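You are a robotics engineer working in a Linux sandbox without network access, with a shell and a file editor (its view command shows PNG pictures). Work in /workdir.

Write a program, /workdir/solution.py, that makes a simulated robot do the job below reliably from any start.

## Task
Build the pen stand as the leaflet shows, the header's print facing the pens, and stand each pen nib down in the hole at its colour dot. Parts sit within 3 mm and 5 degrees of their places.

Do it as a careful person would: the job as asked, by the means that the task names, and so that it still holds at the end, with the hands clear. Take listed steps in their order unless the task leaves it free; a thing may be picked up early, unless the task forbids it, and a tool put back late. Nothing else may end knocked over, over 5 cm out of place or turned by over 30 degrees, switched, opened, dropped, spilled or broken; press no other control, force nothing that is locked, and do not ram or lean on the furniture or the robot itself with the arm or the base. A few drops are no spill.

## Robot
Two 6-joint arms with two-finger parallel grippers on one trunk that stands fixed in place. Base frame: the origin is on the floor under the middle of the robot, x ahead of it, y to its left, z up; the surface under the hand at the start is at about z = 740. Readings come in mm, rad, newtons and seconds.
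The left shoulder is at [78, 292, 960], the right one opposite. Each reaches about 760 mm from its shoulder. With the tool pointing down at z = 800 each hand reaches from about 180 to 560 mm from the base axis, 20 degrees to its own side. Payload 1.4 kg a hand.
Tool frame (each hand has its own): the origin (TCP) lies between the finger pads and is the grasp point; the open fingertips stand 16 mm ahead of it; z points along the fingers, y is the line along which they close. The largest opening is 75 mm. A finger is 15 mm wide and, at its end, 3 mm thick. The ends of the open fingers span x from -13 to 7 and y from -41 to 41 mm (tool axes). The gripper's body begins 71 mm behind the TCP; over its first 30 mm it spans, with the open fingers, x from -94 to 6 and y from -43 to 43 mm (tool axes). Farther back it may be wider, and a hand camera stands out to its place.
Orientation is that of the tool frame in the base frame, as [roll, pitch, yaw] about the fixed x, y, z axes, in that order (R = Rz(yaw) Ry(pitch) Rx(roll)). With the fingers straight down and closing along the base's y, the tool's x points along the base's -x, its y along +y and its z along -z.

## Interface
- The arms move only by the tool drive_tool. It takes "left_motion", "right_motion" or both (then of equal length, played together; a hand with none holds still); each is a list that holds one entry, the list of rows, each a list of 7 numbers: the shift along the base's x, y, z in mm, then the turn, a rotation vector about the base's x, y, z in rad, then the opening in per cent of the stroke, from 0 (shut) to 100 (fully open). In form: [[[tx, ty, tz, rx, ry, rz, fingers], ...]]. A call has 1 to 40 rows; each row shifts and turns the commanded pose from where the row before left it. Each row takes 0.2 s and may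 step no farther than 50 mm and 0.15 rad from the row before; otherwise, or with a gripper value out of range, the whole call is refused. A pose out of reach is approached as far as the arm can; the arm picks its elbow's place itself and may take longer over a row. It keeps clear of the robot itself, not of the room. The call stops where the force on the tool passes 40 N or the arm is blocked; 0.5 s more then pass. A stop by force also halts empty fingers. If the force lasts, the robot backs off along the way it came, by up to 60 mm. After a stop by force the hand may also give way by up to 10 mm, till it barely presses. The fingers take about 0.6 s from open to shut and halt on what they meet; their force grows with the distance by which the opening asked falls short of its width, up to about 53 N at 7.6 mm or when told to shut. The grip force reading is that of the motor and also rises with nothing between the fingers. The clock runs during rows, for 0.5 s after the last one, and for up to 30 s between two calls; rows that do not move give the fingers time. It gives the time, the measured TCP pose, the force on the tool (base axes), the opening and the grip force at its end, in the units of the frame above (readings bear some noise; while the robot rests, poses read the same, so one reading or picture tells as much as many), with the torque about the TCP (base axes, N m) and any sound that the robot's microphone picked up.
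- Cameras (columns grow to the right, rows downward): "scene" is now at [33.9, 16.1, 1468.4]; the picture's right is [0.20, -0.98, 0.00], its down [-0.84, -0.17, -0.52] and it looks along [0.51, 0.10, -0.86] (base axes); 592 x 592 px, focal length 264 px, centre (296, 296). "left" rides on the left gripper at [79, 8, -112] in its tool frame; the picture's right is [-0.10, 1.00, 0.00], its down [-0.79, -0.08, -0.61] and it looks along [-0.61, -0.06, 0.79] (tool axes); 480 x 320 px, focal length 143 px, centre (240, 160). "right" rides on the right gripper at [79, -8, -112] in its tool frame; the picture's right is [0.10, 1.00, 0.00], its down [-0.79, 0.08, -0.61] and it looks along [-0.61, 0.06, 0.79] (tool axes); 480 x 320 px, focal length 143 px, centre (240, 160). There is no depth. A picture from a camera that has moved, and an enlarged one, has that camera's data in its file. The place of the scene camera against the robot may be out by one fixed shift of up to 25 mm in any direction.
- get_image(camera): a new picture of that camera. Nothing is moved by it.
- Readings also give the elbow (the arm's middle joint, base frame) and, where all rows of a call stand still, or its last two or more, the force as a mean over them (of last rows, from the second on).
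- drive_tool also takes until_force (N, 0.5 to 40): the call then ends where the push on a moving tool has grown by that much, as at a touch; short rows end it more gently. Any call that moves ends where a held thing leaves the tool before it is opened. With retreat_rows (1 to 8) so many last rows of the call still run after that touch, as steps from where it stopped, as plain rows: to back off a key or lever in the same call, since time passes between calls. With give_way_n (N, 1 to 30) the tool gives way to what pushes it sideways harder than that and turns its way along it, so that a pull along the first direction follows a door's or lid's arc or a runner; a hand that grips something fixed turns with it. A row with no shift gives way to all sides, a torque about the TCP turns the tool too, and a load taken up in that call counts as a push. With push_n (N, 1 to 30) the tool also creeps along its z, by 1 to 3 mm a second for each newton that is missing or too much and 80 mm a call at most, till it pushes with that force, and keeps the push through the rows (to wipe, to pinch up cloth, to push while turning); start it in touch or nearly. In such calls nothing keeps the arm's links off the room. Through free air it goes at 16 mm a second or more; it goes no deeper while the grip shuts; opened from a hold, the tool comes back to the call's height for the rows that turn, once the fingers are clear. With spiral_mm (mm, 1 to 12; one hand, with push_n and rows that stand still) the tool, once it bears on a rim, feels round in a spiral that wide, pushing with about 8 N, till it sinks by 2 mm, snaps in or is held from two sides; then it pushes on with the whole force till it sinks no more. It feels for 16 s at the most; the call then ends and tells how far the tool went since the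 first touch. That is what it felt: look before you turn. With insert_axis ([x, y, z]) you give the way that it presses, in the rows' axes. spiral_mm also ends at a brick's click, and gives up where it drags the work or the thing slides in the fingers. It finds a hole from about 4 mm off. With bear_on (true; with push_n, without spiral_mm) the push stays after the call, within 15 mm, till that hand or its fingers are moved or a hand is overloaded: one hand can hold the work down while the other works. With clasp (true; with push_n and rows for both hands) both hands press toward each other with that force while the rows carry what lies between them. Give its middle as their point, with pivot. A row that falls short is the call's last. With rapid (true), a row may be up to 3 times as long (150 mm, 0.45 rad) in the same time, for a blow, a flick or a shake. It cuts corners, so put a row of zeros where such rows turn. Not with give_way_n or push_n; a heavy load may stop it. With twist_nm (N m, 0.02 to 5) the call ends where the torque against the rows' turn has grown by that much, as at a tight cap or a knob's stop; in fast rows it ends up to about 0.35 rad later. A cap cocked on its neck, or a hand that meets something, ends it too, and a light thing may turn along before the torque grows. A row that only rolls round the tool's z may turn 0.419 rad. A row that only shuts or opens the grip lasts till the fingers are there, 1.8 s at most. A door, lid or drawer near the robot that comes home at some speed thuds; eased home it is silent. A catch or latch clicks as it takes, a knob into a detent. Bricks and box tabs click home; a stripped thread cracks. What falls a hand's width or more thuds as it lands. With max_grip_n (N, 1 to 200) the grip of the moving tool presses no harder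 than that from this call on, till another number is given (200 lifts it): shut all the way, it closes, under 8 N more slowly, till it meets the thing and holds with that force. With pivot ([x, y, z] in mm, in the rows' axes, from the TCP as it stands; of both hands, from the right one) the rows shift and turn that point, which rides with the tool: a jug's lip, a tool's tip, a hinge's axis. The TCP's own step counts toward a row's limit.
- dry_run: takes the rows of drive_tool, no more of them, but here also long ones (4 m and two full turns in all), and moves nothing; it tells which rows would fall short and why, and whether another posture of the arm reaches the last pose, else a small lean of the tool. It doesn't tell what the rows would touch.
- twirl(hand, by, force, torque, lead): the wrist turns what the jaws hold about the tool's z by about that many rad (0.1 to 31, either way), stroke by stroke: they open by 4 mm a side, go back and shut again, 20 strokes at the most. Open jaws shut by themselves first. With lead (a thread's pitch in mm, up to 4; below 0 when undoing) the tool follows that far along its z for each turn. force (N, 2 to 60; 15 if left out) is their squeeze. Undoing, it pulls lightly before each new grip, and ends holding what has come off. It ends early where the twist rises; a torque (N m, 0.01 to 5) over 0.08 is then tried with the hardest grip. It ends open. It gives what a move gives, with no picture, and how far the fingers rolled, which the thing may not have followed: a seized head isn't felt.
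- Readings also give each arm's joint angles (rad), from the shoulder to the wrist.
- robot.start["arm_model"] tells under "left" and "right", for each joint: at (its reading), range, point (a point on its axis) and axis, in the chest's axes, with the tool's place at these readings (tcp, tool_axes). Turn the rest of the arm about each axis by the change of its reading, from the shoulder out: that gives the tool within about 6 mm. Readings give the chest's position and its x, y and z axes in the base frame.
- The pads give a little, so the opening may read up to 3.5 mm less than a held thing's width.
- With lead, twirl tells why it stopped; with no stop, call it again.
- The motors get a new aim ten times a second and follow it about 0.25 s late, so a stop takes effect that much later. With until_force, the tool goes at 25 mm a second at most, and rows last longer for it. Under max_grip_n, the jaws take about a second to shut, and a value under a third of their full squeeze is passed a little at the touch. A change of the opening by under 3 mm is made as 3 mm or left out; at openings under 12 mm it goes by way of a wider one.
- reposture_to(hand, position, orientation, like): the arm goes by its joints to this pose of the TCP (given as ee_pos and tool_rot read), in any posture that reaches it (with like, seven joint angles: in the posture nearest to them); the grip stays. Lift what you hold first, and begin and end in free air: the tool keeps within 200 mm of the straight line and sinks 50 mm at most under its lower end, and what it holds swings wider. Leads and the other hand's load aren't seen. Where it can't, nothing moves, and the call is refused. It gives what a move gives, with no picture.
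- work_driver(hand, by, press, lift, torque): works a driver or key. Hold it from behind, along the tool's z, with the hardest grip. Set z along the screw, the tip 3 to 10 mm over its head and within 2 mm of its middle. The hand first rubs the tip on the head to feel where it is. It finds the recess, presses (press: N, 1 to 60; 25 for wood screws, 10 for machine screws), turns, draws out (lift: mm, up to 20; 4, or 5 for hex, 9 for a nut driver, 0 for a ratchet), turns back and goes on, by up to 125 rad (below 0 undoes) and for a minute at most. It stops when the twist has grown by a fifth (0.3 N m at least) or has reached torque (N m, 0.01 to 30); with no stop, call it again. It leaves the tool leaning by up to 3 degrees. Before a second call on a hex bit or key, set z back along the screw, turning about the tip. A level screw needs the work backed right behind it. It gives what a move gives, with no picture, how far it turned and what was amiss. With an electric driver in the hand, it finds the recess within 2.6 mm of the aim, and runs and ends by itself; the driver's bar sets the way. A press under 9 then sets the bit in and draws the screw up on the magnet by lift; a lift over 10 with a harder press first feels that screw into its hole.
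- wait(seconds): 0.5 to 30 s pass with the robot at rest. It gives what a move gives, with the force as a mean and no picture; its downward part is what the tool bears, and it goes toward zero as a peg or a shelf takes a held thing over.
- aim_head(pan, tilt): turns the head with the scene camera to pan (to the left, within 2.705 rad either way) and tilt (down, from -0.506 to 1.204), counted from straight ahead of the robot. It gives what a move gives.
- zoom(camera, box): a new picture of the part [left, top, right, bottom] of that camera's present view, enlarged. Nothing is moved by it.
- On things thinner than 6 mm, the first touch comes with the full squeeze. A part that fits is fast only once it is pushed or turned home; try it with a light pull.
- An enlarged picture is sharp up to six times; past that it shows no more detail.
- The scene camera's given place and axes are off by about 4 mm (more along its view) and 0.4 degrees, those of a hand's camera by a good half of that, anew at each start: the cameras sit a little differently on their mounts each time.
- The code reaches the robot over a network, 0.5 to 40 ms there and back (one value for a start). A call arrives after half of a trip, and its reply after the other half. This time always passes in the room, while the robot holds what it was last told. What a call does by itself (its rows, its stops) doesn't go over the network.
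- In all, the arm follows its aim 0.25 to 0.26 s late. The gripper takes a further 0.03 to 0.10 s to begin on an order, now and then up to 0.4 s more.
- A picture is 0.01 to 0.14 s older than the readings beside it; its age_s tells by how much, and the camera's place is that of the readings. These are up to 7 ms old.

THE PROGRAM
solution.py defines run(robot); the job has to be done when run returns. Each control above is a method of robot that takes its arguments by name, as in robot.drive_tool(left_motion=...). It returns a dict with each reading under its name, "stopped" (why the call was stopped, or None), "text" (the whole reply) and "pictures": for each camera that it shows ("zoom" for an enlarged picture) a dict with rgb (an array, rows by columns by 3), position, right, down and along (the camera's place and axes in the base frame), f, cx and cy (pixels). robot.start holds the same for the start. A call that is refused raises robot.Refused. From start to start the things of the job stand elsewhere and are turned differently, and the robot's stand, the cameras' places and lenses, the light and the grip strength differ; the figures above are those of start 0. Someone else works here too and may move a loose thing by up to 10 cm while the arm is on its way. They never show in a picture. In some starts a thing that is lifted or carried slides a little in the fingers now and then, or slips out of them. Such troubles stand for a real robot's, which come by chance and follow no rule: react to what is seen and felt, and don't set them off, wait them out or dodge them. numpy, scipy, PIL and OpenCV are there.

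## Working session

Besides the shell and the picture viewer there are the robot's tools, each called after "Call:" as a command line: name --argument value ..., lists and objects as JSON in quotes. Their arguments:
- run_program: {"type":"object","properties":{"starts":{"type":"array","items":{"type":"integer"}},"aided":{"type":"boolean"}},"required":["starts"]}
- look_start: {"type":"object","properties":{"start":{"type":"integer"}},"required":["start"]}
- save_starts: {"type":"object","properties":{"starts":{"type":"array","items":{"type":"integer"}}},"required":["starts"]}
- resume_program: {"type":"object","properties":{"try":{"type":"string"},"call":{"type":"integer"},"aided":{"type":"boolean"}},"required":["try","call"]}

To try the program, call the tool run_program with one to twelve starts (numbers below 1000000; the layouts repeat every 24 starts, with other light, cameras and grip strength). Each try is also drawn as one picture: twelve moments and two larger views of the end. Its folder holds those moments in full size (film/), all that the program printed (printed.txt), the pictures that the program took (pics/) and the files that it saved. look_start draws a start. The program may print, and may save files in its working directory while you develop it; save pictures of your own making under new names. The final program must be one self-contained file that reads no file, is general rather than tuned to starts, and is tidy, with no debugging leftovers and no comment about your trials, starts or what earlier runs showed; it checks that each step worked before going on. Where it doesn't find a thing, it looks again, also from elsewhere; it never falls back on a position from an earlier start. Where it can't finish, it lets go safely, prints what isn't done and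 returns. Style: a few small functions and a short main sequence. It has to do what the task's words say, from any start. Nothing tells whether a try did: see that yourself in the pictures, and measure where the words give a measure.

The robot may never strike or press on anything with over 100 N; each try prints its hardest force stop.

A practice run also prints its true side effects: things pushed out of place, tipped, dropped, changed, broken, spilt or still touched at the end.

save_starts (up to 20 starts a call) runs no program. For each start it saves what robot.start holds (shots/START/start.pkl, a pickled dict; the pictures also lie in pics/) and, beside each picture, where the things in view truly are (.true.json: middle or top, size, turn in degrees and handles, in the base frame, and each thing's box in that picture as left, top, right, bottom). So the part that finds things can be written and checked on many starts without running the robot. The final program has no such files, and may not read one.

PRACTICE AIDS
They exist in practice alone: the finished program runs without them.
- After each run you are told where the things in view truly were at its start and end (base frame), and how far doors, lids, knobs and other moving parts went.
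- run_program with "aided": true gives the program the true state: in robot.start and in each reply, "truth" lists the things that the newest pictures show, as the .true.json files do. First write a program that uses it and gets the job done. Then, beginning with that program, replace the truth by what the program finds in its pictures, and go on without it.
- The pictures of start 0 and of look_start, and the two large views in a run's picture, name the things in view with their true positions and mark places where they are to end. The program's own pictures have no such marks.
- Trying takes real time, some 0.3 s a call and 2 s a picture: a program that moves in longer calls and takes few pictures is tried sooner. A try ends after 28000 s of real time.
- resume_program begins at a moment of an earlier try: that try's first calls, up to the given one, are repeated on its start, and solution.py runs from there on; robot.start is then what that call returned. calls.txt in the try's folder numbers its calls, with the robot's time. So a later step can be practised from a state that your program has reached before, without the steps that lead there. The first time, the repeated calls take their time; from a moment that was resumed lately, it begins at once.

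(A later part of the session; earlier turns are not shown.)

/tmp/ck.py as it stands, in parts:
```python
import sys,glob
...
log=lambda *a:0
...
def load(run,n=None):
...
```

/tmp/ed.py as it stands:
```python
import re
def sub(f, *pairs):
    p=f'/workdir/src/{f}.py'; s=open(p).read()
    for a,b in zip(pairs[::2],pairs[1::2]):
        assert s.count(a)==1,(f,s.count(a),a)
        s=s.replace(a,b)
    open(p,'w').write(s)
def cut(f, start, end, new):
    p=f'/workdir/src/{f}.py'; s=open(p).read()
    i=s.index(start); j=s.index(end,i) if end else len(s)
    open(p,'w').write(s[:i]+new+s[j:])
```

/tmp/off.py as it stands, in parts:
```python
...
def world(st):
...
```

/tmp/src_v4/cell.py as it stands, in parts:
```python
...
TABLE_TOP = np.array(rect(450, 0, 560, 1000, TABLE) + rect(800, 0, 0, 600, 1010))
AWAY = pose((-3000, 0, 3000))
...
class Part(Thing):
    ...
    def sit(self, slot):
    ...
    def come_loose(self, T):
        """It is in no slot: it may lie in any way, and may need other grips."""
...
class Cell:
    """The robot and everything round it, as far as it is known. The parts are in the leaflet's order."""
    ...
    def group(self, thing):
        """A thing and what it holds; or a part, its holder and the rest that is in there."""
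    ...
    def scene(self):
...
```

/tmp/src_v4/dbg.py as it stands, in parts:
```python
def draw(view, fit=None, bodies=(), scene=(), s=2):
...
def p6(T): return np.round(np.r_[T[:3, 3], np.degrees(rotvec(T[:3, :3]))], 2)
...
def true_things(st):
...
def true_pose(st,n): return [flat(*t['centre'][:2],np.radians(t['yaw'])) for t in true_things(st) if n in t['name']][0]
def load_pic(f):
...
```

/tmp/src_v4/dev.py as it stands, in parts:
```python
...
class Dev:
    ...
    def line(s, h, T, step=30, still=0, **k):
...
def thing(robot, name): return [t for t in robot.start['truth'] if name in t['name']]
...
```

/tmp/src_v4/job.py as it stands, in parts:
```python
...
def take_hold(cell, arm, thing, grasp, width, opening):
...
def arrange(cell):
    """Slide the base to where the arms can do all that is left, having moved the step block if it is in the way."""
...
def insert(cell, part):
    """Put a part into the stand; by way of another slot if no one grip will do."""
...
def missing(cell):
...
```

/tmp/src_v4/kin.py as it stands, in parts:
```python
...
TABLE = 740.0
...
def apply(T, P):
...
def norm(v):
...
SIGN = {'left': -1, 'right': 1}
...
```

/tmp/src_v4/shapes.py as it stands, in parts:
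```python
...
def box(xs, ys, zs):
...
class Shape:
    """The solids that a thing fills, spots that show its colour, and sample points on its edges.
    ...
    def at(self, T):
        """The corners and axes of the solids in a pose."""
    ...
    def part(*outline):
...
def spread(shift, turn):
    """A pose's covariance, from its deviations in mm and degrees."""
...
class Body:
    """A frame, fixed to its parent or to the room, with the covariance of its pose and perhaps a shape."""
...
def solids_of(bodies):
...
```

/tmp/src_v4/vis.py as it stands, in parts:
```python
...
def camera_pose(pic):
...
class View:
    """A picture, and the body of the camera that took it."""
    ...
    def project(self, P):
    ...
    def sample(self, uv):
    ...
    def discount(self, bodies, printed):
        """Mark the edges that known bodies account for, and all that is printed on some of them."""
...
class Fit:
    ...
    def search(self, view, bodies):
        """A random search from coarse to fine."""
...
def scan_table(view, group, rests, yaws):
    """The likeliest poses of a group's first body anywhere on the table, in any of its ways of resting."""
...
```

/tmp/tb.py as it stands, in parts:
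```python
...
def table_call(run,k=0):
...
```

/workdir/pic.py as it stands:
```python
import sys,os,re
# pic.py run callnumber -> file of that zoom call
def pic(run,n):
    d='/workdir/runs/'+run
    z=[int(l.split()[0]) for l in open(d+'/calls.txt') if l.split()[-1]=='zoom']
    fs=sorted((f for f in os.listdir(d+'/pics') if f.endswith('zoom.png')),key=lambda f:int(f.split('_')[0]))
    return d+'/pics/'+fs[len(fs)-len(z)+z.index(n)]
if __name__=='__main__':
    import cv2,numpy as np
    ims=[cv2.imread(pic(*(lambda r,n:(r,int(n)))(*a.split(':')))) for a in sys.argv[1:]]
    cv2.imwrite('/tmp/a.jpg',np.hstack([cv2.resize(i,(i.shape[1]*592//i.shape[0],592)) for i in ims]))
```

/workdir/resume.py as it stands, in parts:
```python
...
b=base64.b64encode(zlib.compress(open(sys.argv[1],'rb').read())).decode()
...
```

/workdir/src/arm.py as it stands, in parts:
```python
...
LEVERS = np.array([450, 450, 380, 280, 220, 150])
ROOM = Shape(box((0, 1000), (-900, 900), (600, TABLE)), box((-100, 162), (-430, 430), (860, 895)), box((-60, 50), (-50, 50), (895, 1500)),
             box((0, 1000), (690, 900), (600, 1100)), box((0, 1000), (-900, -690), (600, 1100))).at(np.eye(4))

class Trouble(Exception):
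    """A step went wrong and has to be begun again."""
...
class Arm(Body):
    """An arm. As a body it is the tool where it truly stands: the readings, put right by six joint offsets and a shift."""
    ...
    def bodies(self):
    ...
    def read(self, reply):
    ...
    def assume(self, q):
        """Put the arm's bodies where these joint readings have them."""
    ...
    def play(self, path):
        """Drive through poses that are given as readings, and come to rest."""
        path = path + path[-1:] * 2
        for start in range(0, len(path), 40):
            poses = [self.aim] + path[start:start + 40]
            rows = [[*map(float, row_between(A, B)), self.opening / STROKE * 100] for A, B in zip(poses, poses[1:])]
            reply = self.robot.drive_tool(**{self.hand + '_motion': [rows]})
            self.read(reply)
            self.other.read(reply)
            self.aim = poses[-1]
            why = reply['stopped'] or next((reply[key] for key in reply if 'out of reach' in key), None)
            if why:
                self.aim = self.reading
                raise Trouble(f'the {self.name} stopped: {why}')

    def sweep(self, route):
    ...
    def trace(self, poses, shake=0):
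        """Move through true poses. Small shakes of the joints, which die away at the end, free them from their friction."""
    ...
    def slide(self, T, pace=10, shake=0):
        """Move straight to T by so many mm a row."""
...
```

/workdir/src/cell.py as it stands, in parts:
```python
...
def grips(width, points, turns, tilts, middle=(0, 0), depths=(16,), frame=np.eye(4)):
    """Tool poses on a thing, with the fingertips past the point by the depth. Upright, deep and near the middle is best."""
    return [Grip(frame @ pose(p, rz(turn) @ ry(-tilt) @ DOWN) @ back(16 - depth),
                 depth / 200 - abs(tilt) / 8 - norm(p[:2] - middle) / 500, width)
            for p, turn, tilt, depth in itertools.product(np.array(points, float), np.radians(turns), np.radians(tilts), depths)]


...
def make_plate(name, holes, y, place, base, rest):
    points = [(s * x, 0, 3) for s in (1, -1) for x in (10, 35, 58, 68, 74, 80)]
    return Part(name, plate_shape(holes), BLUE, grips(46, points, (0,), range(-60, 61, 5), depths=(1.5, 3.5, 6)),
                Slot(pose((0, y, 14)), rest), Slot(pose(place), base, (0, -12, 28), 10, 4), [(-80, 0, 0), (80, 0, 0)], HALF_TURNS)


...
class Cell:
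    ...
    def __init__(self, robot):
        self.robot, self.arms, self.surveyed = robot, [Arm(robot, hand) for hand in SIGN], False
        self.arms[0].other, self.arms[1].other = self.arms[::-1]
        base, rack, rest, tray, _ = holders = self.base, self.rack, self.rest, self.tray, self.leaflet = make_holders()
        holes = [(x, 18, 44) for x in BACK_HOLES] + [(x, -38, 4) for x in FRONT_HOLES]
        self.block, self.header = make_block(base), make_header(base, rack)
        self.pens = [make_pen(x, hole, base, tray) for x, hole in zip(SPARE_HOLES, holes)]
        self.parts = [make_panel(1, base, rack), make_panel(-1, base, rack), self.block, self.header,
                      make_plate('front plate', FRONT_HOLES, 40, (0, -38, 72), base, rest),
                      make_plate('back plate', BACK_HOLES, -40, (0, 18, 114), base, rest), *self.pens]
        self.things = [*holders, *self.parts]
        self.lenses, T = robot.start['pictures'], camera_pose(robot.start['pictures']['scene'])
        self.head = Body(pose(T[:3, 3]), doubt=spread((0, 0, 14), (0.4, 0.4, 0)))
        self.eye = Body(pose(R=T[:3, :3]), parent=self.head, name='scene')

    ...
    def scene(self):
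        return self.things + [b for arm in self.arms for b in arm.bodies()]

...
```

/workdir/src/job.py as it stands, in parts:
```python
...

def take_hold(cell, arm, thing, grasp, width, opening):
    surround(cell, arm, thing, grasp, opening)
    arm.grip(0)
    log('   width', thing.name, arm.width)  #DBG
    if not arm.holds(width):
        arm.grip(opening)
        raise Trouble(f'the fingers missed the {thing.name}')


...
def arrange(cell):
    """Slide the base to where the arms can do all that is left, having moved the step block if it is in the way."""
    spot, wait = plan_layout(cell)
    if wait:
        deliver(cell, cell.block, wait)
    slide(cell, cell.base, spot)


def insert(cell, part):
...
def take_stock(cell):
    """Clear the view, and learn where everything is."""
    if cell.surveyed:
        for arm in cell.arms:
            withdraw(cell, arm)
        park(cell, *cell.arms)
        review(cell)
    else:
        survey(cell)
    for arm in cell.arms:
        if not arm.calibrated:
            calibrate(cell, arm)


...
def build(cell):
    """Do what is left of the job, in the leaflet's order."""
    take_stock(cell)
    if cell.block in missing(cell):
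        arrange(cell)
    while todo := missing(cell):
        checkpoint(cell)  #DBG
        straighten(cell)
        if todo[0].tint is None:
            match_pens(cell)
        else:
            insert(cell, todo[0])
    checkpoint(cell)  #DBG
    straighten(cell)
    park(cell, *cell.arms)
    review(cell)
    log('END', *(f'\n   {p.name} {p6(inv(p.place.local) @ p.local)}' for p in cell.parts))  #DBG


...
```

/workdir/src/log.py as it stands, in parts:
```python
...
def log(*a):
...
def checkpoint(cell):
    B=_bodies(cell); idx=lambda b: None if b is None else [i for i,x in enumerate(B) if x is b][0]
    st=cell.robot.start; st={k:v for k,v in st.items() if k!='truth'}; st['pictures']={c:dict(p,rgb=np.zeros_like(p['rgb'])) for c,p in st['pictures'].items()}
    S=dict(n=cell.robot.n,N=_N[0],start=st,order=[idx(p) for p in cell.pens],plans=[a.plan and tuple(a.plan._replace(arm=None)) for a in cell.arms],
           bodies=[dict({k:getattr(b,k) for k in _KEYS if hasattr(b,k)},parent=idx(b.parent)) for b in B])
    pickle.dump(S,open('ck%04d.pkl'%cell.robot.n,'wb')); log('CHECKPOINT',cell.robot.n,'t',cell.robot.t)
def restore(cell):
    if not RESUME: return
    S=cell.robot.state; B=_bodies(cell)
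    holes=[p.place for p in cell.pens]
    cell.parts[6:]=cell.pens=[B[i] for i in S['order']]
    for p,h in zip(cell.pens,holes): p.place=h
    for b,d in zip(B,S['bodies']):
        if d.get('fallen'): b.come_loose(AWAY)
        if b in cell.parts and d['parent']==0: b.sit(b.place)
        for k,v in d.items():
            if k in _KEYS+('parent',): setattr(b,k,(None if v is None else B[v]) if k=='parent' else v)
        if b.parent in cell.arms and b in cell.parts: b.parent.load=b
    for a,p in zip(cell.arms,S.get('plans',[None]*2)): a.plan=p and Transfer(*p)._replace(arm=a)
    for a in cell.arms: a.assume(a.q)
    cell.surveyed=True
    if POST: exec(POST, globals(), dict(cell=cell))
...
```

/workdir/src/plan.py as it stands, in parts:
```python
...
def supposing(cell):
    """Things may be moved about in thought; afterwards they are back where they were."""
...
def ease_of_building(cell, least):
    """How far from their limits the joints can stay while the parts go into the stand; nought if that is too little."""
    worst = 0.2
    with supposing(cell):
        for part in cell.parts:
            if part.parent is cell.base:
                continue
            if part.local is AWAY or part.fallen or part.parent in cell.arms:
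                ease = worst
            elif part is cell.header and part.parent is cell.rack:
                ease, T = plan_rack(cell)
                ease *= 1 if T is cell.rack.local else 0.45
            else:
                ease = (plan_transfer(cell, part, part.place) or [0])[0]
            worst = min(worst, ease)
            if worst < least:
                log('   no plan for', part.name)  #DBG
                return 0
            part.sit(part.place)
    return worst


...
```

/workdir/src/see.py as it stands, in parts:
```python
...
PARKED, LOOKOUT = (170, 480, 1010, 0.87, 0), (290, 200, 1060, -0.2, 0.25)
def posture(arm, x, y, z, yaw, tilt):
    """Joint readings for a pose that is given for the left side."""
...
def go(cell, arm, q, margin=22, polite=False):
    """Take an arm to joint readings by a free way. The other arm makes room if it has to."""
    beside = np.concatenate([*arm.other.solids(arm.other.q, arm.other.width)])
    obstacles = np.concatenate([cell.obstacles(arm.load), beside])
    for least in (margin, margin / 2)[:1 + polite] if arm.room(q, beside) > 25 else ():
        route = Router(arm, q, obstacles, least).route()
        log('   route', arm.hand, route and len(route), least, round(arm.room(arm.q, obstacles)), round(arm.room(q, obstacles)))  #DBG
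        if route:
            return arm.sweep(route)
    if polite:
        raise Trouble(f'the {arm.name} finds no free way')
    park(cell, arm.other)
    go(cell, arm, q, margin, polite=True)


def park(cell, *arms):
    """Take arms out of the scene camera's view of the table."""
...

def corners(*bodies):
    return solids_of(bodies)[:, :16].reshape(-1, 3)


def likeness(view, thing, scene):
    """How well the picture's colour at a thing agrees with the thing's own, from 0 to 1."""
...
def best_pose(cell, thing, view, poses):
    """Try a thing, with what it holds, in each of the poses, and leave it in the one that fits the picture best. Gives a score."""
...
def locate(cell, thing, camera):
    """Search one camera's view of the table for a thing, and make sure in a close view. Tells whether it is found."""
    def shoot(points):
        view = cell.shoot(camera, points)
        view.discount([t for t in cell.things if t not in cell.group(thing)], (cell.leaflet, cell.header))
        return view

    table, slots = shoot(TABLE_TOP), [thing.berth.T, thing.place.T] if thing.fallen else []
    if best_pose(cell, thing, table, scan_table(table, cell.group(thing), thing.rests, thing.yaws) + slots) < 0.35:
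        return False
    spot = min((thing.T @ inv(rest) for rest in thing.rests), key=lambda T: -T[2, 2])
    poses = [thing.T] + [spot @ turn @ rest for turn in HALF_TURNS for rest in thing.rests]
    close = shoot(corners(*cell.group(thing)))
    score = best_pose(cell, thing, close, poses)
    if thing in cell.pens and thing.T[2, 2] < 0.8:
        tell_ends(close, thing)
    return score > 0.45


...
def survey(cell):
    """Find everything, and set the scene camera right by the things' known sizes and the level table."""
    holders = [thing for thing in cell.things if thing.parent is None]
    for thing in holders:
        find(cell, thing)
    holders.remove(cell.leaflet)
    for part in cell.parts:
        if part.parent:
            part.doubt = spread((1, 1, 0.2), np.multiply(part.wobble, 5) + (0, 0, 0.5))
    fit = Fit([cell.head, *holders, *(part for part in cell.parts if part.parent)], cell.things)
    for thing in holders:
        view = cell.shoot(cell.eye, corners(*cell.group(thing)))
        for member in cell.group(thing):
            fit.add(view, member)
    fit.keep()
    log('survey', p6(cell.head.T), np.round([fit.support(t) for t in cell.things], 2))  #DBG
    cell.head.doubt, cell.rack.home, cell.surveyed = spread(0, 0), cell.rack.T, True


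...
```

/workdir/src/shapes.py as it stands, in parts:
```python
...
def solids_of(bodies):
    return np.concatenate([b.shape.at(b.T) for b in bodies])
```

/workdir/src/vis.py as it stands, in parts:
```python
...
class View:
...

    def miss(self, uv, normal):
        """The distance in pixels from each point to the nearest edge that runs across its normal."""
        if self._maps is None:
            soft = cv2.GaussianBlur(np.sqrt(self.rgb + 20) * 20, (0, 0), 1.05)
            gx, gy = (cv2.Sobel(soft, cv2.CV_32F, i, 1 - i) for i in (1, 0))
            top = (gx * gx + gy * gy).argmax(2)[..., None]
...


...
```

```bash
cd /workdir; for f in $(grep -l "left the tool" runs/*/log.txt runs/*/printed.txt | xargs -n1 dirname | sort -u); do echo "== $f"; grep -n -m1 -B14 "left the tool" $f/log.txt | grep -E "PICK|route|TROUBLE|watch|part off|in hand" | cut -c1-170; done
```

```text
== runs/015_start23
== runs/019_start40
360-PICK pen right 0.46 [  0.     0.   132.   116.4  116.4  -20.53] (35, 35)
361-   route right 2 22 19 18
371-   in hand [ 0.13  0.57 -1.56  0.4  -0.32 -0.15] 9.7
372-   route right 3 22 15 24
373:TROUBLE the right hand stopped: stopped in row 40 (right hand): the held thing left the tool; the commanded pose is now the measured one call 438
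== runs/019_start42
288-   in hand [ 0.23  0.11 -0.72 -0.02  0.04  0.24] 45.1
289-   route left None 30 24 59
290-   route left 1 15.0 24 59
291-   route right 5 22 23 18
292:TROUBLE the right hand stopped: stopped in row 5 (right hand): the held thing left the tool; the commanded pose is now the measured one call 294
== runs/023_start8
238-   watch 4 [np.float64(0.227), np.float64(0.26), np.float64(0.304)] True
240-   part off 28 [  3.61 -12.79  -5.36  -0.04   2.76  -0.24] in hand [-0.09  0.22  2.57  0.21 -3.09 -0.23]
245-   part off 14 [-0.61 -1.57 -0.38  0.17 -0.25  0.07] in hand [-0.09  0.19  2.71  0.27 -2.98 -0.23]
250-   part off 14 [ 1.23 -0.63 -4.14 -0.04 -0.47 -0.06] in hand [-0.11  0.16  2.76  0.3  -2.89 -0.2 ]
252:TROUBLE the right hand stopped: stopped in row 4 (right hand): the held thing left the tool; the commanded pose is now the measured one call 284
```

```bash
cd /workdir; grep -l "left the tool" runs/*/*.txt; echo; tail -30 runs/015_start23/printed.txt | cut -c1-200; sed -n 225,256p runs/023_start8/log.txt | cut -c1-200; ls runs | wc -l; grep -c "" runs/023_start8/calls.txt; sed -n 260,286p runs/023_start8/calls.txt
```

```text
runs/015_start23/printed.txt
runs/019_start40/log.txt
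runs/019_start40/printed.txt
runs/019_start42/log.txt
runs/019_start42/printed.txt
runs/023_start8/log.txt
runs/023_start8/printed.txt

Traceback (most recent call last):
  File "solution.py", line 1413, in run
    insert(cell, part)
    ~~~~~~^^^^^^^^^^^^
  File "solution.py", line 1357, in insert
    go(cell, arm, arm.joints(cell.base.T @ part.place @ part.approach @ inv(part.local)))
    ~~^^^^^^^^^^^^^^^^^^^^^^^^^^^^^^^^^^^^^^^^^^^^^^^^^^^^^^^^^^^^^^^^^^^^^^^^^^^^^^^^^^^
  File "solution.py", line 1184, in go
    return arm.sweep(route)
           ~~~~~~~~~^^^^^^^
  File "solution.py", line 674, in sweep
    self.play(path)
    ~~~~~~~~~^^^^^^
  File "solution.py", line 661, in play
    raise Trouble(f'the {self.name} stopped: {why}')
<run_path>.Trouble: the left hand stopped: stopped in row 7 (left hand): the held thing left the tool; the commanded pose is now the measured one
CHECKPOINT 254 t 402.8
PICK front plate right 0.27 [  -9.13    0.     12.96 -179.83    0.      7.85] (np.int64(96), np.int64(96))
   route right 1 22 35 35
  look 47 frontp:98/98 plater:84/96 backpl:98/98 all 96/98 z 1.1
    settle right [ 1.17  1.08  0.98 -0.15 -0.19  0.09] 1.9 [0. 0. 0. 0. 0. 0.]
  look 48 frontp:98/98 plater:78/93 backpl:98/97 all 94/98 z 0.8
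    settle right [ 0.34 -0.3   0.21  0.04  0.13  0.16] 0.5 [0. 0. 0. 0. 0. 0.]
   at grasp [ 0.34 -0.3   0.21  0.04  0.13  0.16]
   width front plate 45.2
    settle right [ 1.7   1.35  1.95 -0.29  0.02 -0.01] 3.0 [0. 0. 0. 0. 0. 0.]
  look 49 frontp:98/98 all 98/98 z 0.6
   in hand [-0.89 -0.07 -0.29 -0.02 -0.17 -0.22] 45.2
   route right 3 22 23 18
   watch 4 [np.float64(0.227), np.float64(0.26), np.float64(0.304)] True
  look 50 base:96/87/96 rights:95/93/97 leftsi:64/86/92 stepbl:80/83/95 header:80/82/97 frontp:98/87/98 all 93/87/98 z 3.3
   part off 28 [  3.61 -12.79  -5.36  -0.04   2.76  -0.24] in hand [-0.09  0.22  2.57  0.21 -3.09 -0.23]
    settle right [ 0.81  0.94  2.32 -0.26 -0.04 -0.01] 2.7 [0. 0. 0. 0. 0. 0.]
    settle right [ 0.51 -0.49  2.   -0.02  0.12  0.05] 2.3 [ 0.04  0.14 -0.72  0.45  0.19  0.06]
    settle right [0.33 0.59 2.81 0.04 0.11 0.11] 3.0 [ 0.07  0.04 -0.75  0.53  0.16  0.06]
  look 51 base:96/87/96 rights:95/97/92 leftsi:60/81/90 stepbl:80/76/95 header:80/82/96 frontp:96/84/98 all 92/84/98 z 1.7
   part off 14 [-0.61 -1.57 -0.38  0.17 -0.25  0.07] in hand [-0.09  0.19  2.71  0.27 -2.98 -0.23]
    settle right [-1.21  0.01 -2.2   0.15 -0.08 -0.07] 2.6 [ 0.05  0.06 -0.98  0.73  0.13  0.01]
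    settle right [-1.08  0.9   0.5  -0.03 -0.02 -0.19] 1.6 [ 0.02  0.06 -0.83  0.62  0.11 -0.  ]
    settle right [ 0.74  1.23  4.1  -0.12  0.39 -0.08] 4.9 [-0.03  0.05 -0.83  0.64  0.12  0.01]
  look 52 base:96/89/96 rights:95/96/86 leftsi:65/78/87 stepbl:80/83/96 header:80/84/97 frontp:97/82/98 all 94/85/98 z 1.4
   part off 14 [ 1.23 -0.63 -4.14 -0.04 -0.47 -0.06] in hand [-0.11  0.16  2.76  0.3  -2.89 -0.2 ]
    settle right [-0.17 -0.79 -2.32 -0.06 -0.04  0.01] 2.5 [-0.07 -0.   -1.03  0.78  0.06 -0.  ]
TROUBLE the right hand stopped: stopped in row 4 (right hand): the held thing left the tool; the commanded pose is now the measured one call 284
   route left 1 30 46 55
   route right 4 30 25 60
  look 53 base:83 rights:89 leftsi:75 stepbl:94 header:82 all 84 z 0.9
   review right side panel 0.89
72
385
260 412.1 s zoom
261 412.1 s zoom
262 415.0 s drive_tool
263 416.4 s drive_tool
264 419.7 s drive_tool
265 419.7 s zoom
266 419.8 s zoom
267 426.1 s drive_tool
268 426.6 s zoom
269 426.6 s zoom
270 426.7 s zoom
271 430.1 s drive_tool
272 432.6 s drive_tool
273 435.0 s drive_tool
274 435.0 s zoom
275 435.0 s zoom
276 435.1 s zoom
277 438.1 s drive_tool
278 440.5 s drive_tool
279 442.8 s drive_tool
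280 442.8 s zoom
281 442.9 s zoom
282 442.9 s zoom
283 445.6 s drive_tool
284 447.4 s drive_tool
285 448.6 s drive_tool
286 449.9 s drive_tool
```

```bash
cd /workdir; grep -h "PICK .* plate" runs/023_start*/log.txt runs/019_start*/log.txt | cut -c1-130; sed -n 215,226p runs/023_start8/log.txt | cut -c1-200
```

```text
PICK front plate right 0.33 [  -9.13    0.     12.96 -179.83    0.      7.85] (np.int64(96), np.int64(96))
PICK back plate right 0.22 [  89.32    0.     14.11   -0.   -140.     -0.  ] (np.int64(96), np.int64(56))
PICK front plate right 0.33 [  -9.13    0.     12.96 -179.83    0.      7.85] (np.int64(96), np.int64(96))
PICK back plate right 0.24 [  86.25    0.     13.83   -0.   -150.     -0.  ] (np.int64(96), np.int64(56))
PICK back plate right 0.15 [-82.17   0.    15.31 179.32  -0.    15.69] (np.int64(96), np.int64(56))
PICK front plate right 0.33 [ -33.26    0.     12.85 -179.32    0.     15.69] (np.int64(96), np.int64(96))
PICK back plate right 0.23 [  80.25    0.     13.83   -0.   -150.     -0.  ] (np.int64(96), np.int64(56))
PICK front plate right 0.27 [  -9.13    0.     12.96 -179.83    0.      7.85] (np.int64(96), np.int64(96))
PICK front plate right 0.37 [  -4.72    0.     14.33 -175.73    0.     38.96] (np.int64(96), np.int64(96))
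PICK front plate left 0.33 [ -30.      0.     11.66 -173.87    0.     46.59] (np.int64(96), np.int64(96))
PICK back plate left 0.57 [-85.88   0.    11.32   0.   125.     0.  ] (np.int64(96), np.int64(56))
PICK front plate right 0.26 [-10.87   0.    12.96 179.83  -0.     7.85] (96, 96)
PICK back plate right 0.26 [  83.24    0.     15.07   -0.   -165.     -0.  ] (96, 56)
PICK front plate right 0.39 [-10.87   0.    12.96 179.83  -0.     7.85] (96, 96)
PICK back plate right 0.38 [  82.17    0.     15.31   -0.   -170.     -0.  ] (96, 56)
PICK front plate right 0.35 [-10.   0.  13. 180.  -0.   0.] (96, 96)
PICK back plate right 0.28 [  82.17    0.     15.31   -0.   -170.     -0.  ] (96, 56)
PICK front plate right 0.32 [  13.42   -0.     12.4  -177.27    0.     31.26] (96, 96)
PICK back plate right 0.14 [  84.96    0.     16.63   -0.   -160.     -0.  ] (96, 56)
PICK front plate right 0.38 [-10.   0.  13. 180.  -0.   0.] (96, 96)
PICK back plate right 0.35 [  82.17    0.     15.31   -0.   -170.     -0.  ] (96, 56)
PICK front plate right 0.46 [-10.87   0.    12.96 179.83  -0.     7.85] (96, 96)
PICK back plate right 0.42 [  82.17    0.     15.31   -0.   -170.     -0.  ] (96, 56)
PICK front plate right 0.31 [  13.42   -0.     12.4  -177.27    0.     31.26] (96, 96)
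PICK front plate right 0.55 [  -6.58    0.     12.4  -177.27    0.     31.26] (96, 96)
PICK back plate right 0.1 [  87.17    0.     13.24   -0.   -145.     -0.  ] (96, 56)
PICK front plate right 0.38 [  -9.13    0.     12.96 -179.83    0.      7.85] (96, 96)
PICK back plate right 0.24 [  79.28    0.     14.33   -0.   -155.     -0.  ] (96, 56)
PICK front plate right 0.64 [  -4.72    0.     14.33 -175.73    0.     38.96] (96, 96)
PICK back plate right 0.14 [  84.96    0.     16.63   -0.   -160.     -0.  ] (96, 56)
PICK front plate right 0.59 [  -4.72    0.     14.33 -175.73    0.     38.96] (96, 96)
PICK back plate right 0.22 [  81.17    0.     13.24   -0.   -145.     -0.  ] (96, 56)
    settle right [ 0.89 -0.4   0.22  0.17 -0.07  0.15] 1.0 [ 0.03 -0.14 -0.38 -0.67 -0.57  0.23]
    settle right [-0.74 -0.96 -0.06  0.1   0.05  0.08] 1.2 [ 0.03 -0.16 -0.47 -0.39 -0.6   0.02]
  look 44 base:98/90/80 rights:93/92/55 leftsi:68/85/86 stepbl:94/76/80 header:85/75/94 all 88/85/84 z 0.8
   part off 19 [-0.41  0.59  0.65 -0.07 -0.07 -0.04] in hand [ 2.74  0.04 -0.47 -0.01 -0.36 -0.12]
    lower (0, 0, 0) [-6.83 -0.83  0.42 -0.32 -0.86 -0.99] 6.7
    lower (0, 1.5, 0) [-0.95  0.48 -0.41 -0.02  0.01 -0.19] 1.0
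  look 45 base:98/87/80 rights:93/93/79 leftsi:66/82/96 stepbl:94/83/92 header:84/78/96 all 88/85/92 z 1.8
   part off 0 [-0.37  0.12  0.36  0.17  0.2   0.26] in hand [ 2.29  0.01 -1.33 -0.01 -0.26 -0.1 ]
  look 46 header:80/85/97 base:98/89/80 rights:95/93/93 leftsi:66/83/95 stepbl:94/76/91 all 87/87/97 z 1.2
SEATED header [-0.17  0.05 -0.16  0.01  0.03  0.18]
CHECKPOINT 254 t 402.8
PICK front plate right 0.27 [  -9.13    0.     12.96 -179.83    0.      7.85] (np.int64(96), np.int64(96))
```

```bash
cd /workdir; cat > /tmp/t13.py <<'E'
import glob,re,sys,numpy as np
np.set_printoptions(suppress=True,precision=1,linewidth=200)
for d in sorted(sum((glob.glob(f'runs/{r}_start*') for r in sys.argv[1:]),[])):
    out=[];name=None;prev=None
    for l in open(d+'/log.txt'):
        if l.startswith('PICK'): name=l[5:l.index('[')]; prev=np.zeros(6); k=0
        m=re.search(r'in hand \[([^\]]*)\]',l)
        if m:
            v=np.array(m.group(1).split(),float); dv=v-prev; 
            if np.linalg.norm(dv[:3])>2.4 or np.linalg.norm(dv[3:])>2.2: out.append(f'   {name} #{k} {l.strip()[:11]} {dv}')
            prev=v;k+=1
        if 'left the tool' in l: out.append(f'   {name} #{k} SLIP')
    print(d); print('\n'.join(out))
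E
python3 /tmp/t13.py 019 023
```

```text
runs/019_start36
   pen right 0.44  #1 part off 98 [-1.5 -0.1  2.4  0.4  0.3 -0.1]
runs/019_start37
   right side panel left 0.09  #1 part off 34 [-1.3 -0.   3.4  0.7  0.4  0.2]
   right side panel left 0.09  #4 part off 19 [-0.6  0.1  2.8  0.   1.1 -0. ]
   step block right 0.45  #1 part off 12 [ 0.4 -0.1  3.7  0.4 -2.4  0. ]
   back plate right 0.38  #1 part off 28 [ 0.7  0.1  0.1  0.  -3.5  0.1]
runs/019_start38
   pen right 0.48  #1 part off 98 [-2.1 -0.1  1.6 -0.1 -1.9  0.1]
runs/019_start39
   header right 0.25  #1 part off 29 [-6.4 -0.2 -1.4  0.2 -0.4  0.2]
runs/019_start40
   header left 0.21  #0 in hand [ 2 [ 2.4 -1.1  0.5  0.1 -3.6 -0.1]
   front plate right 0.38  #1 part off 28 [ 1.1  0.1  2.9  0.2 -2.8 -0.1]
   pen right 0.5  #1 part off 98 [-0.1  0.2  4.1 -0.1 -0.5  0.1]
   pen right 0.46  #1 SLIP
runs/019_start41

runs/019_start42
   header right 0.2  #1 part off 29 [-3.4 -0.  -0.8  0.1 -0.4  0. ]
   front plate right 0.31  #1 SLIP
runs/019_start43
   header right 0.17  #1 part off 29 [-5.7  0.2 -1.3  0.1 -0.3 -0.1]
   pen right 0.73  #1 part off 98 [ 0.5  0.2  3.2 -0.1 -0.4  0.1]
runs/019_start44
   right side panel left 0.26  #0 in hand [ 4 [ 4.9 -0.2  7.5  0.4  0.1  0.6]
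   right side panel left 0.26  #1 part off 34 [-2.9  0.1  1.  -0.7 -4.3 -0.2]
   right side panel left 0.26  #4 part off 19 [ 1.5  0.   2.6  0.1 -1.5 -0.1]
runs/019_start45
   pen right 0.41  #1 part off 98 [ 0.1  0.   2.9  0.  -0.9 -0. ]
   pen right 0.27  #0 in hand [-2 [-2.1  0.1 -4.1  0.1 -0.2 -0. ]
runs/019_start46
   header right 0.14  #1 part off 29 [-3.4 -0.1 -1.9  0.4 -0.5  0.1]
runs/019_start47

runs/023_start0

runs/023_start1
   header right 0.33  #1 part off 29 [-1.6  0.  -2.4  0.1 -0.2 -0. ]
   pen right 0.2  #1 part off 98 [-0.7 -0.2 -3.1  0.   1.  -0.1]
   pen right 0.34  #13 part off 98 [ 2.7 -0.3 -3.2 -0.1  0.2  0.1]
runs/023_start10

runs/023_start11

runs/023_start2
   right side panel left 0.46  #1 part off 34 [ 0.1  0.  -2.6 -0.3 -0.2 -0. ]
runs/023_start3
   pen right 0.59  #1 part off 25 [ 3.3  0.1  1.4  0.  -3.4  0.2]
runs/023_start4
   right side panel left 0.11  #1 part off 34 [ 1.7  0.1  1.1 -0.3 -4.4 -0. ]
   right side panel left 0.11  #2 part off 32 [-2.   0.2 -3.6  0.2  4.  -0.1]
runs/023_start5

runs/023_start6

runs/023_start7
   right side panel left 0.17  #1 part off 34 [ 0.4 -0.  -2.5 -0.1 -0.3  0.1]
   step block left 0.35  #1 part off 12 [ 4.7  0.1  3.6 -0.  -0.1  0.1]
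   back plate right 0.23  #1 part off 28 [ 5.8  0.2  4.4 -0.1 -8.6  0.1]
   back plate right 0.23  #4 part off 14 [-3.3 -0.  -2.9  0.  -0.2  0. ]
   pen right 0.32  #0 in hand [-0 [-0.9  0.6 -2.6  0.5  0.6 -0.3]
runs/023_start8
   right side panel left 0.37  #1 part off 34 [ 0.1 -0.1 -0.5 -0.4 -2.7 -0.1]
   front plate right 0.27  #1 part off 28 [ 0.8  0.3  2.9  0.2 -2.9 -0. ]
   front plate right 0.27  #4 SLIP
runs/023_start9
   pen right 0.32  #0 in hand [ 1 [ 1.2 -0.6 -3.1 -0.3 -0.   0.3]
```

```bash
cd /workdir; cp -r src /tmp/src_v5; cat > /tmp/e1.py <<'E'
exec(open('/tmp/ed.py').read())
sub('arm','''            why = reply['stopped'] or next((reply[key] for key in reply if 'out of reach' in key), None)
            if why:
                self.aim = self.reading
                raise Trouble(f'the {self.name} stopped: {why}')
''','''            short = next((reply[key] for key in reply if 'out of reach' in key), None)
            if short or reply['stopped']:
                self.halt(reply)
                raise Trouble(f'the {self.name} stopped: {reply["stopped"] or short}')

    def halt(self, reply):
        """Make the pose that the tool has got to the commanded one, as a stop does by itself."""
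        self.aim, self.trim = self.reading, np.zeros(6)
        if not reply['stopped']:
            position, orientation, like = (list(reply[f'{self.hand}_{key}']) for key in ('ee_pos', 'tool_rot', 'joint angles'))
            self.read(self.robot.reposture_to(hand=self.hand, position=position, orientation=orientation, like=like))
''')
sub('job','''        take_hold(cell, arm, thing, grasp, width, opening)
        arm.trace(''','''        park(cell, arm.other)
        take_hold(cell, arm, thing, grasp, width, opening)
        arm.trace(''',
'''    if cell.block in missing(cell):
        arrange(cell)
''','''    if cell.block in missing(cell) and not (cell.arranged and ease_of_building(cell, 0.03)):
        arrange(cell)
''',
'''    slide(cell, cell.base, spot)
''','''    slide(cell, cell.base, spot)
    cell.arranged = True
''')
sub('plan','''            if part.local is AWAY or part.fallen or part.parent in cell.arms:
''','''            if part.parent in cell.arms:
                part.sit(part.berth)
            if part.local is AWAY or part.fallen:
''')
sub('cell','depth / 200 - abs(tilt)','np.log(depth + 3) / 10 - abs(tilt)','depths=(1.5, 3.5, 6))','depths=(1.5, 3.5, 6, 9, 12))',
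'''        self.robot, self.arms, self.surveyed = robot, [Arm(robot, hand) for hand in SIGN], False
''','''        self.robot, self.arms, self.backdrop, self.arranged = robot, [Arm(robot, hand) for hand in SIGN], None, False
''')
sub('see','''    cell.head.doubt, cell.rack.home, cell.surveyed = spread(0, 0), cell.rack.T, True
''','''    cell.head.doubt, cell.rack.home, cell.backdrop = spread(0, 0), cell.rack.T, cell.shoot(cell.eye, TABLE_TOP)
    cell.backdrop.blank([thing for thing in cell.things if thing is not cell.leaflet])
''')
sub('job','if cell.surveyed:','if cell.backdrop:')
sub('vis','''    def miss(self, uv, normal):''','''    def blank(self, bodies):
        """Paint bodies out, so that whatever is there later counts as new."""
        for body in bodies:
            cv2.fillConvexPoly(self.rgb, cv2.convexHull(np.rint(self.project(corners(body))).astype(np.int32)), (-255,) * 3)

    def discount_old(self, old):
        """Mark all that looks as it did in an older picture from the same place."""
        scale = old.f / self.f
        then = cv2.warpAffine(old.rgb, np.c_[scale * np.eye(2), old.c - scale * self.c], self.size, flags=cv2.INTER_LINEAR | cv2.WARP_INVERSE_MAP)
        new = np.abs(cv2.GaussianBlur(self.rgb - then, (0, 0), 1.5)).max(2) > 6
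        self.taken[cv2.dilate(new.astype(np.uint8), np.ones((5, 5))) == 0] = 1

    def miss(self, uv, normal):''')
sub('see','''def corners(*bodies):
    return solids_of(bodies)[:, :16].reshape(-1, 3)


''','')
sub('shapes','''    return np.concatenate([b.shape.at(b.T) for b in bodies])
''','''    return np.concatenate([b.shape.at(b.T) for b in bodies])


def corners(*bodies):
    return solids_of(bodies)[:, :16].reshape(-1, 3)
''')
sub('log',"cell.surveyed=True","cell.arranged=True; cell.backdrop=View(cell.lenses['scene'],cell.eye); cell.backdrop.rgb[:]=-255\n    if 'backdrop' in S: cell.backdrop.f,cell.backdrop.c,b=S['backdrop']; cell.backdrop.rgb=cv2.imdecode(b,1).astype(np.float32); cell.backdrop.rgb[cell.backdrop.rgb.sum(2)==0]=-255",
"S=dict(n=","S=dict(backdrop=(cell.backdrop.f,cell.backdrop.c,cv2.imencode('.png',cell.backdrop.rgb.clip(0,255).astype(np.uint8))[1]),n=")
E
python3 /tmp/e1.py; cat resume.py; cat /tmp/t10.py; cat /tmp/off.py; head -20 runs/023_start0/calls.txt
```

```text
import sys,base64,zlib,re
# python3 resume.py runs/017_start1/ck0123.pkl [POST code] : embed a checkpoint in the dev solution.py
s=open('/workdir/solution.py').read()
b=base64.b64encode(zlib.compress(open(sys.argv[1],'rb').read())).decode()
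s=s.replace('RESUME=None','RESUME=%r'%b).replace("__import__('base64').b64decode(RESUME)","__import__('zlib').decompress(__import__('base64').b64decode(RESUME))")
if len(sys.argv)>2: s=s.replace('POST=None','POST=%r'%sys.argv[2])
open('/workdir/solution.py','w').write(s)
exec(open('/tmp/off.py').read())
import time
def slid(c,part,plan,deg):
    out=[]
    for s in (-1,1):
        G=plan.after@pose(R=ry(s*np.radians(deg))); slot=part.place
        Ts=np.stack([T@t@G for T in (up(slot.fall)@slot.T,up(slot.depth+7)@slot.T,slot.far()) for t in part.turns]).reshape(3,-1,4,4)
        out.append(slack(plan.arm.joints(Ts)).min(0).max())
    return min(out)
for st in map(int,sys.argv[1:]):
    t=time.time(); c=world(st); spot,wait=plan_layout(c); t=time.time()-t
    if wait: c.block.sit(wait)
    c.base.local=spot; row=[]
    for part in c.parts:
        if part is c.header: c.rack.local=plan_rack(c)[1]
        p=plan_transfer(c,part,part.place)
        row.append('%2d/%3d' % (100*p.ease,100*max(slid(c,part,p,7),-.99)) if p else ' none '); part.sit(part.place)
    print('%2d'%st,'%4d %4d %4d'%(*spot[:2,3],np.degrees(yaw_of(spot))),'W' if wait else ' ',' '.join(row),'%.0fs'%t,flush=True)
import sys
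for f in ('kin','shapes','vis','arm','cell','plan','dbg'): exec(open(f'/workdir/src/{f}.py').read())
log=lambda *a:0
class Fake:
    def __init__(s,st): s.start=pickle.load(open(f'/workdir/shots/{st}/start.pkl','rb'))
LEAF=pickle.load(open('/workdir/leaf.pkl','rb')) if __import__('os').path.exists('/workdir/leaf.pkl') else None
def world(st):
    c=Cell(Fake(st))
    for th,n in ((c.base,'stand base'),(c.rack,'slotted'),(c.rest,'plate rest'),(c.tray,'pen block'),(c.block,'step block')): th.local=true_pose(st,n)
    if LEAF: c.leaflet.local=LEAF[st]
    c.rack.home=c.rack.T
    return c
def gs(G): return '(%d,%d,%d t%d)'%(*G[:3,3],np.degrees(np.arccos(-G[2,2])))
1 3.8 s drive_tool
2 6.7 s drive_tool
3 6.8 s zoom
4 9.1 s zoom
5 9.3 s zoom
6 12.4 s zoom
7 12.7 s zoom
8 15.7 s zoom
9 16.0 s zoom
10 19.7 s zoom
11 20.1 s zoom
12 22.2 s zoom
13 22.4 s zoom
14 24.5 s zoom
15 24.7 s zoom
16 24.9 s zoom
17 25.2 s zoom
18 25.6 s zoom
19 26.3 s zoom
20 30.1 s drive_tool
```

```bash
cd /workdir; cat > /tmp/e2.py <<'E'
exec(open('/tmp/ed.py').read())
sub('see','''    table, slots = shoot(TABLE_TOP), [thing.berth.T, thing.place.T] if thing.fallen else []
''','''    table, slots = shoot(TABLE_TOP), [thing.berth.T, thing.place.T] if thing.fallen else []
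    if camera is cell.eye and cell.backdrop:
        table.discount_old(cell.backdrop)
''','return score > 0.45','return score > 0.5')
sub('arm','''ROOM = Shape(box((0, 1000), (-900, 900), (600, TABLE)), box((-100, 162), (-430, 430), (860, 895)), box((-60, 50), (-50, 50), (895, 1500)),
''','''CROSSBAR = box((-100, 162), (-430, 430), (860, 895))
ROOM = Shape(box((0, 1000), (-900, 900), (600, TABLE)), CROSSBAR, box((-60, 50), (-50, 50), (895, 1500)),
''')
sub('cell',"return self.things + [b for arm in self.arms for b in arm.bodies()]","return [*self.things, *self.arms[0].bodies(), *self.arms[1].bodies(), self.trunk]",
"        self.things = [*holders, *self.parts]\n","        self.things, self.trunk = [*holders, *self.parts], Body(np.eye(4), Shape(CROSSBAR))\n")
E
python3 /tmp/e2.py
cat > /tmp/t11.py <<'E'
__name__='x'
exec(open('/tmp/tb.py').read())
log=print
import time
def backdrop(c,run):
    st=int(run.split('start')[1]); v=View(load_pic(pic(run,3)),c.eye)
    with supposing(c):
        for th,n in ((c.base,'stand base'),(c.rack,'slotted'),(c.rest,'plate rest'),(c.tray,'pen block')): th.local=true_pose(st,n)
        c2=Cell(c.robot)
        for th,n in ((c2.base,'stand base'),(c2.rack,'slotted'),(c2.rest,'plate rest'),(c2.tray,'pen block'),(c2.block,'step block')): th.local=true_pose(st,n)
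        v.blank([t for t in c2.things if t is not c2.leaflet])
    return v
ims=[]
for a in sys.argv[1:]:
    run,_,k=a.partition(':'); n,m,p=table_call(run,int(k or 0))
    ck=max(int(f[-8:-4]) for f in glob.glob(f'/workdir/runs/{run}/ck*.pkl') if int(f[-8:-4])<n)
    c=load(run,ck); part=missing(c)[0]; print(run,ck,part.name,'leaflet',p6(c.leaflet.T))
    for a in c.arms: a.assume(posture(a,*PARKED))
    part.come_loose(AWAY)
    v=View(p,c.eye); t=time.time()
    v.discount([t for t in c.things if t not in c.group(part)],(c.leaflet,c.header))
    v.discount_old(c.backdrop if c.backdrop.rgb.max()>0 else backdrop(c,run))
    P=scan_table(v,c.group(part),part.rests,part.yaws)
    print(best_pose(c,part,v,P+[part.berth.T,part.place.T]), apply(part.T,part.shape.middle), time.time()-t)
    v.rgb[v.taken>0]*=(1,.6,.6)
    ims.append(cv2.resize(draw(v,None,[part],c.scene()),None,fx=.5,fy=.5,interpolation=cv2.INTER_AREA)[100:560])
ims+=[ims[0]*0]*(-len(ims)%3)
cv2.imwrite('/tmp/a.jpg',np.vstack([np.hstack(ims[i:i+3]) for i in range(0,len(ims),3)]),[1,92])
E
python3 /tmp/t11.py 023_start0 023_start10 023_start5 023_start11 023_start8 023_start9:1
```

```text
023_start0 50 right side panel leaflet [596.04 172.45 740.     0.02  -0.   -95.09]
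find right side panel scene [[85.65, 0.89], [21.31, 0.35], [-12.75, 0.26], [-18.74, 0.0]] [172.29 231.82 742.64  33.97  86.12 -32.72]
0.8863650324641812 [216.04 192.99 741.73] 4.73138952255249
023_start10 49 right side panel leaflet [536.89 -67.22 739.99  -0.08  -0.5  -83.66]
find right side panel scene [[63.77, 0.89], [39.79, 0.54], [29.96, 0.39], [21.99, 0.58]] [ 247.31  323.55  739.28 -116.57   12.3   120.63]
0.8856817348926561 [190.4  336.94 741.52] 4.418879508972168
023_start5 119 left side panel leaflet [ 593.52 -195.61  740.      0.07   -0.04  -88.38]
find left side panel scene [[11.8, 0.38], [11.46, 0.34], [8.88, 0.32], [3.57, 0.25]] [ 427.92  183.5   743.15 -112.28  -30.3  -113.86]
0.3754111041909356 [480.34 209.47 743.3 ] 4.62476658821106
023_start11 49 right side panel leaflet [546.47 163.66 739.99   0.1    0.2  -82.98]
find right side panel scene [[93.92, 0.83], [75.93, 0.84], [51.27, 0.68], [24.73, 0.58]] [273.36 194.53 746.91  49.53  80.05 -41.65]
0.8300559277196465 [304.61 145.08 745.62] 4.890120983123779
023_start8 254 front plate leaflet [ 638.93   64.79  740.     -0.16   -0.03 -103.41]
find front plate scene [[2.48, 0.29], [0.0, 0.0], [0.0, 0.0], [0.0, 0.0]] [338.23  58.09 741.91   0.75   0.86 -84.81]
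0.285734227675013 [338.24  58.03 744.91] 2.5469536781311035
023_start9 457 pen leaflet [616.03  61.55 740.03  -0.07  -0.41 -81.94]
find pen scene [[55.33, 0.67], [24.33, 0.31], [21.97, 0.41], [0.0, 0.0]] [ 595.82 -207.92  743.21  -70.43   69.41   69.58]
0.6690963563464937 [ 594.72 -133.94  742.3 ] 2.387354850769043
```

View /tmp/a.jpg

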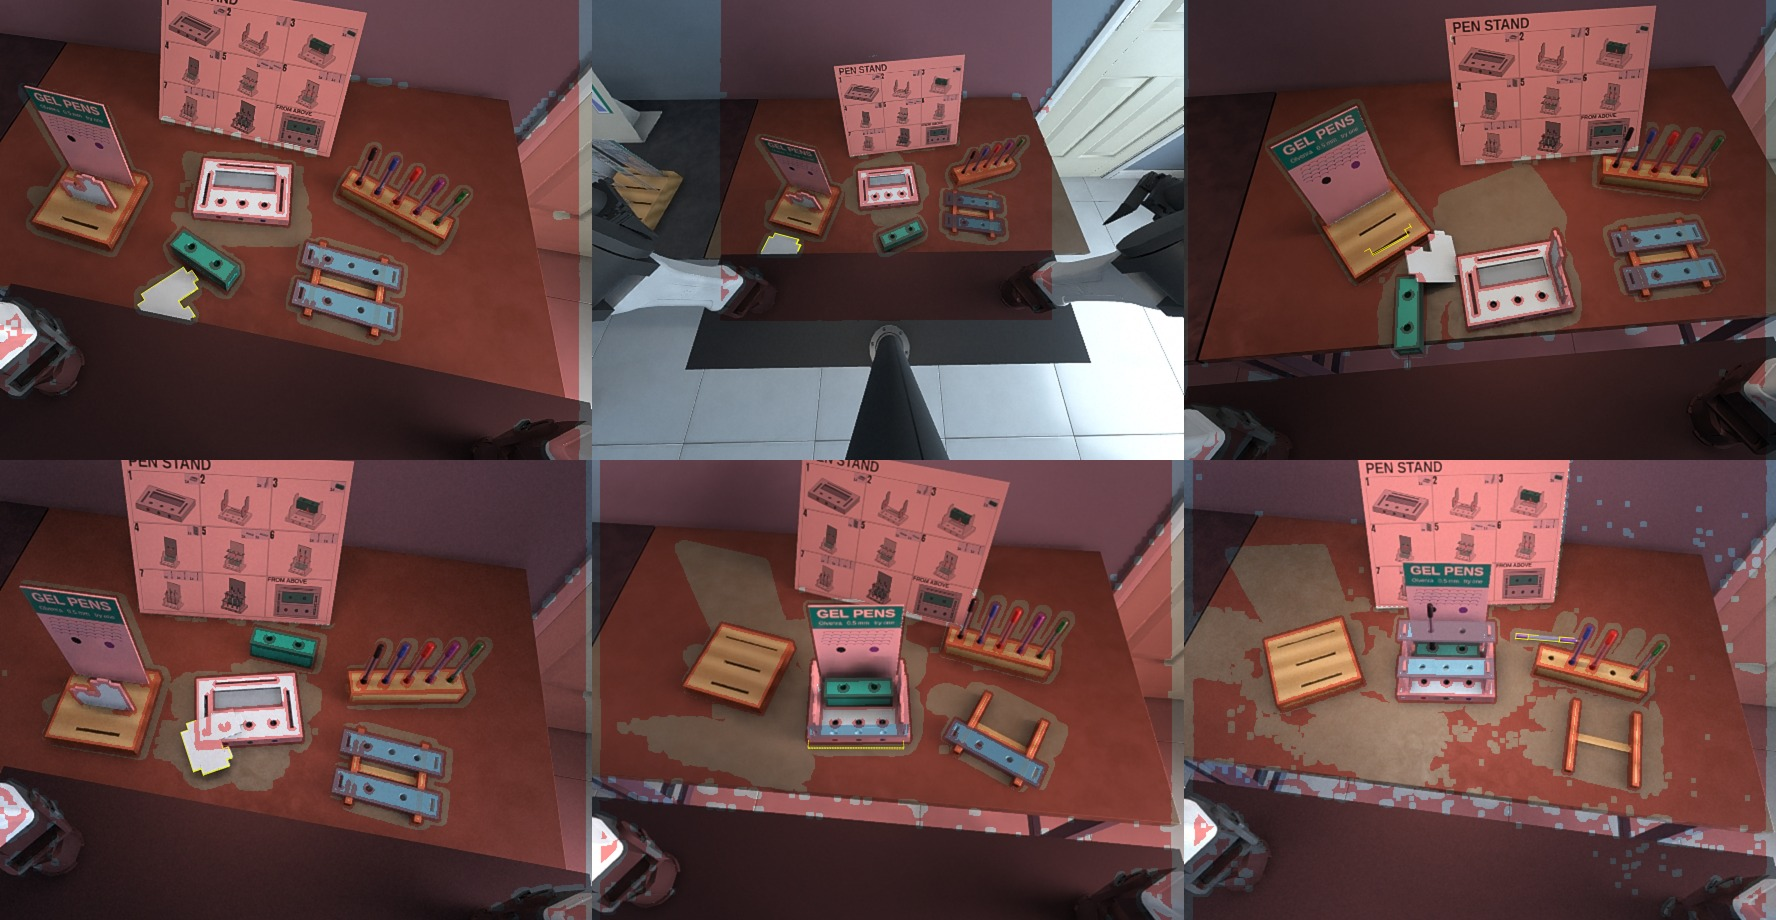

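```bash
cd /workdir; grep -E "PICK|STROKE|SEATED|find step|SABOT|TROUBLE" runs/023_start5/log.txt | cut -c1-170 | head; python3 - <<'E'
exec(open('/tmp/off.py').read())
for st in range(24):
    c=world(st)
    print(st, [int(corners(t)[:,0].min()) for t in (c.base,c.rack,c.rest,c.tray,c.block)], [ (t['name'],t['centre'],t.get('size')) for t in true_things(st) if 'table' in t['name'] or 'desk' in t['name']])
E
```

```text
find step block scene [[143.24, 0.93], [143.21, 0.93], [143.21, 0.93], [143.2, 0.93]] [299.63  -9.78 740.01  -0.03  -0.04 -40.47]
find step block scene [[140.81, 0.92], [140.81, 0.92], [140.81, 0.92]] [299.6   -8.18 740.02  -0.18   0.14 139.6 ]
PICK step block left 0.39 [-20.   0.  32. 180.  -0.   0.] (np.int64(92), np.int64(92))
SEATED step block [-0.13 -0.38 -0.53 -0.2   0.11 -0.01]
STROKE base left [ -82.     16.26   31.85 -122.05  122.05   10.68] 29 29 [320. -60. 740.   0.   0. -84.]
PICK right side panel left 0.07 [  -0.     21.88   86.15 -122.59 -122.59   -9.65] (np.int64(55), np.int64(55))
SEATED right side panel [ 0.33 -0.01  0.83  0.07  0.74 -0.49]
PICK left side panel left 0.29 [   0.     21.88   86.15 -122.59  122.59    9.65] (np.int64(55), np.int64(55))
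SABOTAGE left side panel [ 289.45  104.68  813.76    4.51    8.21 -102.68]
TROUBLE test drop call 134
0 [370, 292, 223, 424, 252] []
1 [338, 324, 268, 488, 253] []
2 [314, 272, 259, 471, 276] []
3 [398, 262, 266, 484, 268] []
4 [413, 352, 282, 458, 308] []
5 [387, 353, 278, 498, 238] []
6 [190, 234, 238, 450, 333] []
7 [379, 417, 287, 489, 264] []
8 [408, 381, 270, 512, 257] []
9 [400, 361, 276, 463, 246] []
10 [300, 242, 230, 425, 193] []
11 [249, 251, 220, 437, 504] []
12 [396, 288, 279, 464, 231] []
13 [341, 350, 247, 475, 231] []
14 [305, 279, 211, 410, 202] []
15 [349, 281, 285, 463, 261] []
16 [362, 309, 217, 418, 200] []
17 [327, 228, 197, 413, 196] []
18 [376, 412, 307, 516, 314] []
19 [379, 421, 254, 458, 245] []
20 [336, 221, 196, 417, 204] []
21 [383, 284, 344, 533, 290] []
22 [343, 316, 240, 439, 187] []
23 [400, 394, 262, 475, 276] []
```

```bash
cd /workdir; cat > /tmp/t14.py <<'E'
exec(open('/tmp/off.py').read())
sys.path.insert(0,'/workdir')
from pic import pic
ims=[]
for st in range(24):
    c=world(st); run=f'023_start{st}' if st<12 else f'019_start{st+24}'
    p=load_pic(pic(run,3)); cam=Body(camera_pose(p)); v=View(p,cam)
    xs,ys=np.meshgrid(np.arange(800,100,-2.),np.arange(600,-600,-2.),indexing='ij')
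    im=v.sample(v.project(np.stack([xs,ys,0*xs+TABLE],-1)))[...,::-1].astype(np.uint8).copy()
    P=corners(*c.things[:5],c.block); P=P[P[:,2]<TABLE+1][:,:2]
    h=cv2.convexHull(np.c_[(600-P[:,1])/2,(800-P[:,0])/2].astype(np.int32)); cv2.polylines(im,[h],True,(0,0,255),1)
    for x in (200,250): cv2.line(im,(0,(800-x)//2),(600,(800-x)//2),(0,255,255),1)
    cv2.putText(im,str(st),(5,25),0,.9,(0,255,0),2); ims.append(cv2.resize(im,None,fx=.75,fy=.75,interpolation=cv2.INTER_AREA))
cv2.imwrite('/tmp/a.jpg',np.vstack([np.hstack(ims[i:i+4]) for i in range(0,24,4)]),[1,88])
E
python3 /tmp/t14.py
```

```text
(no output)
```

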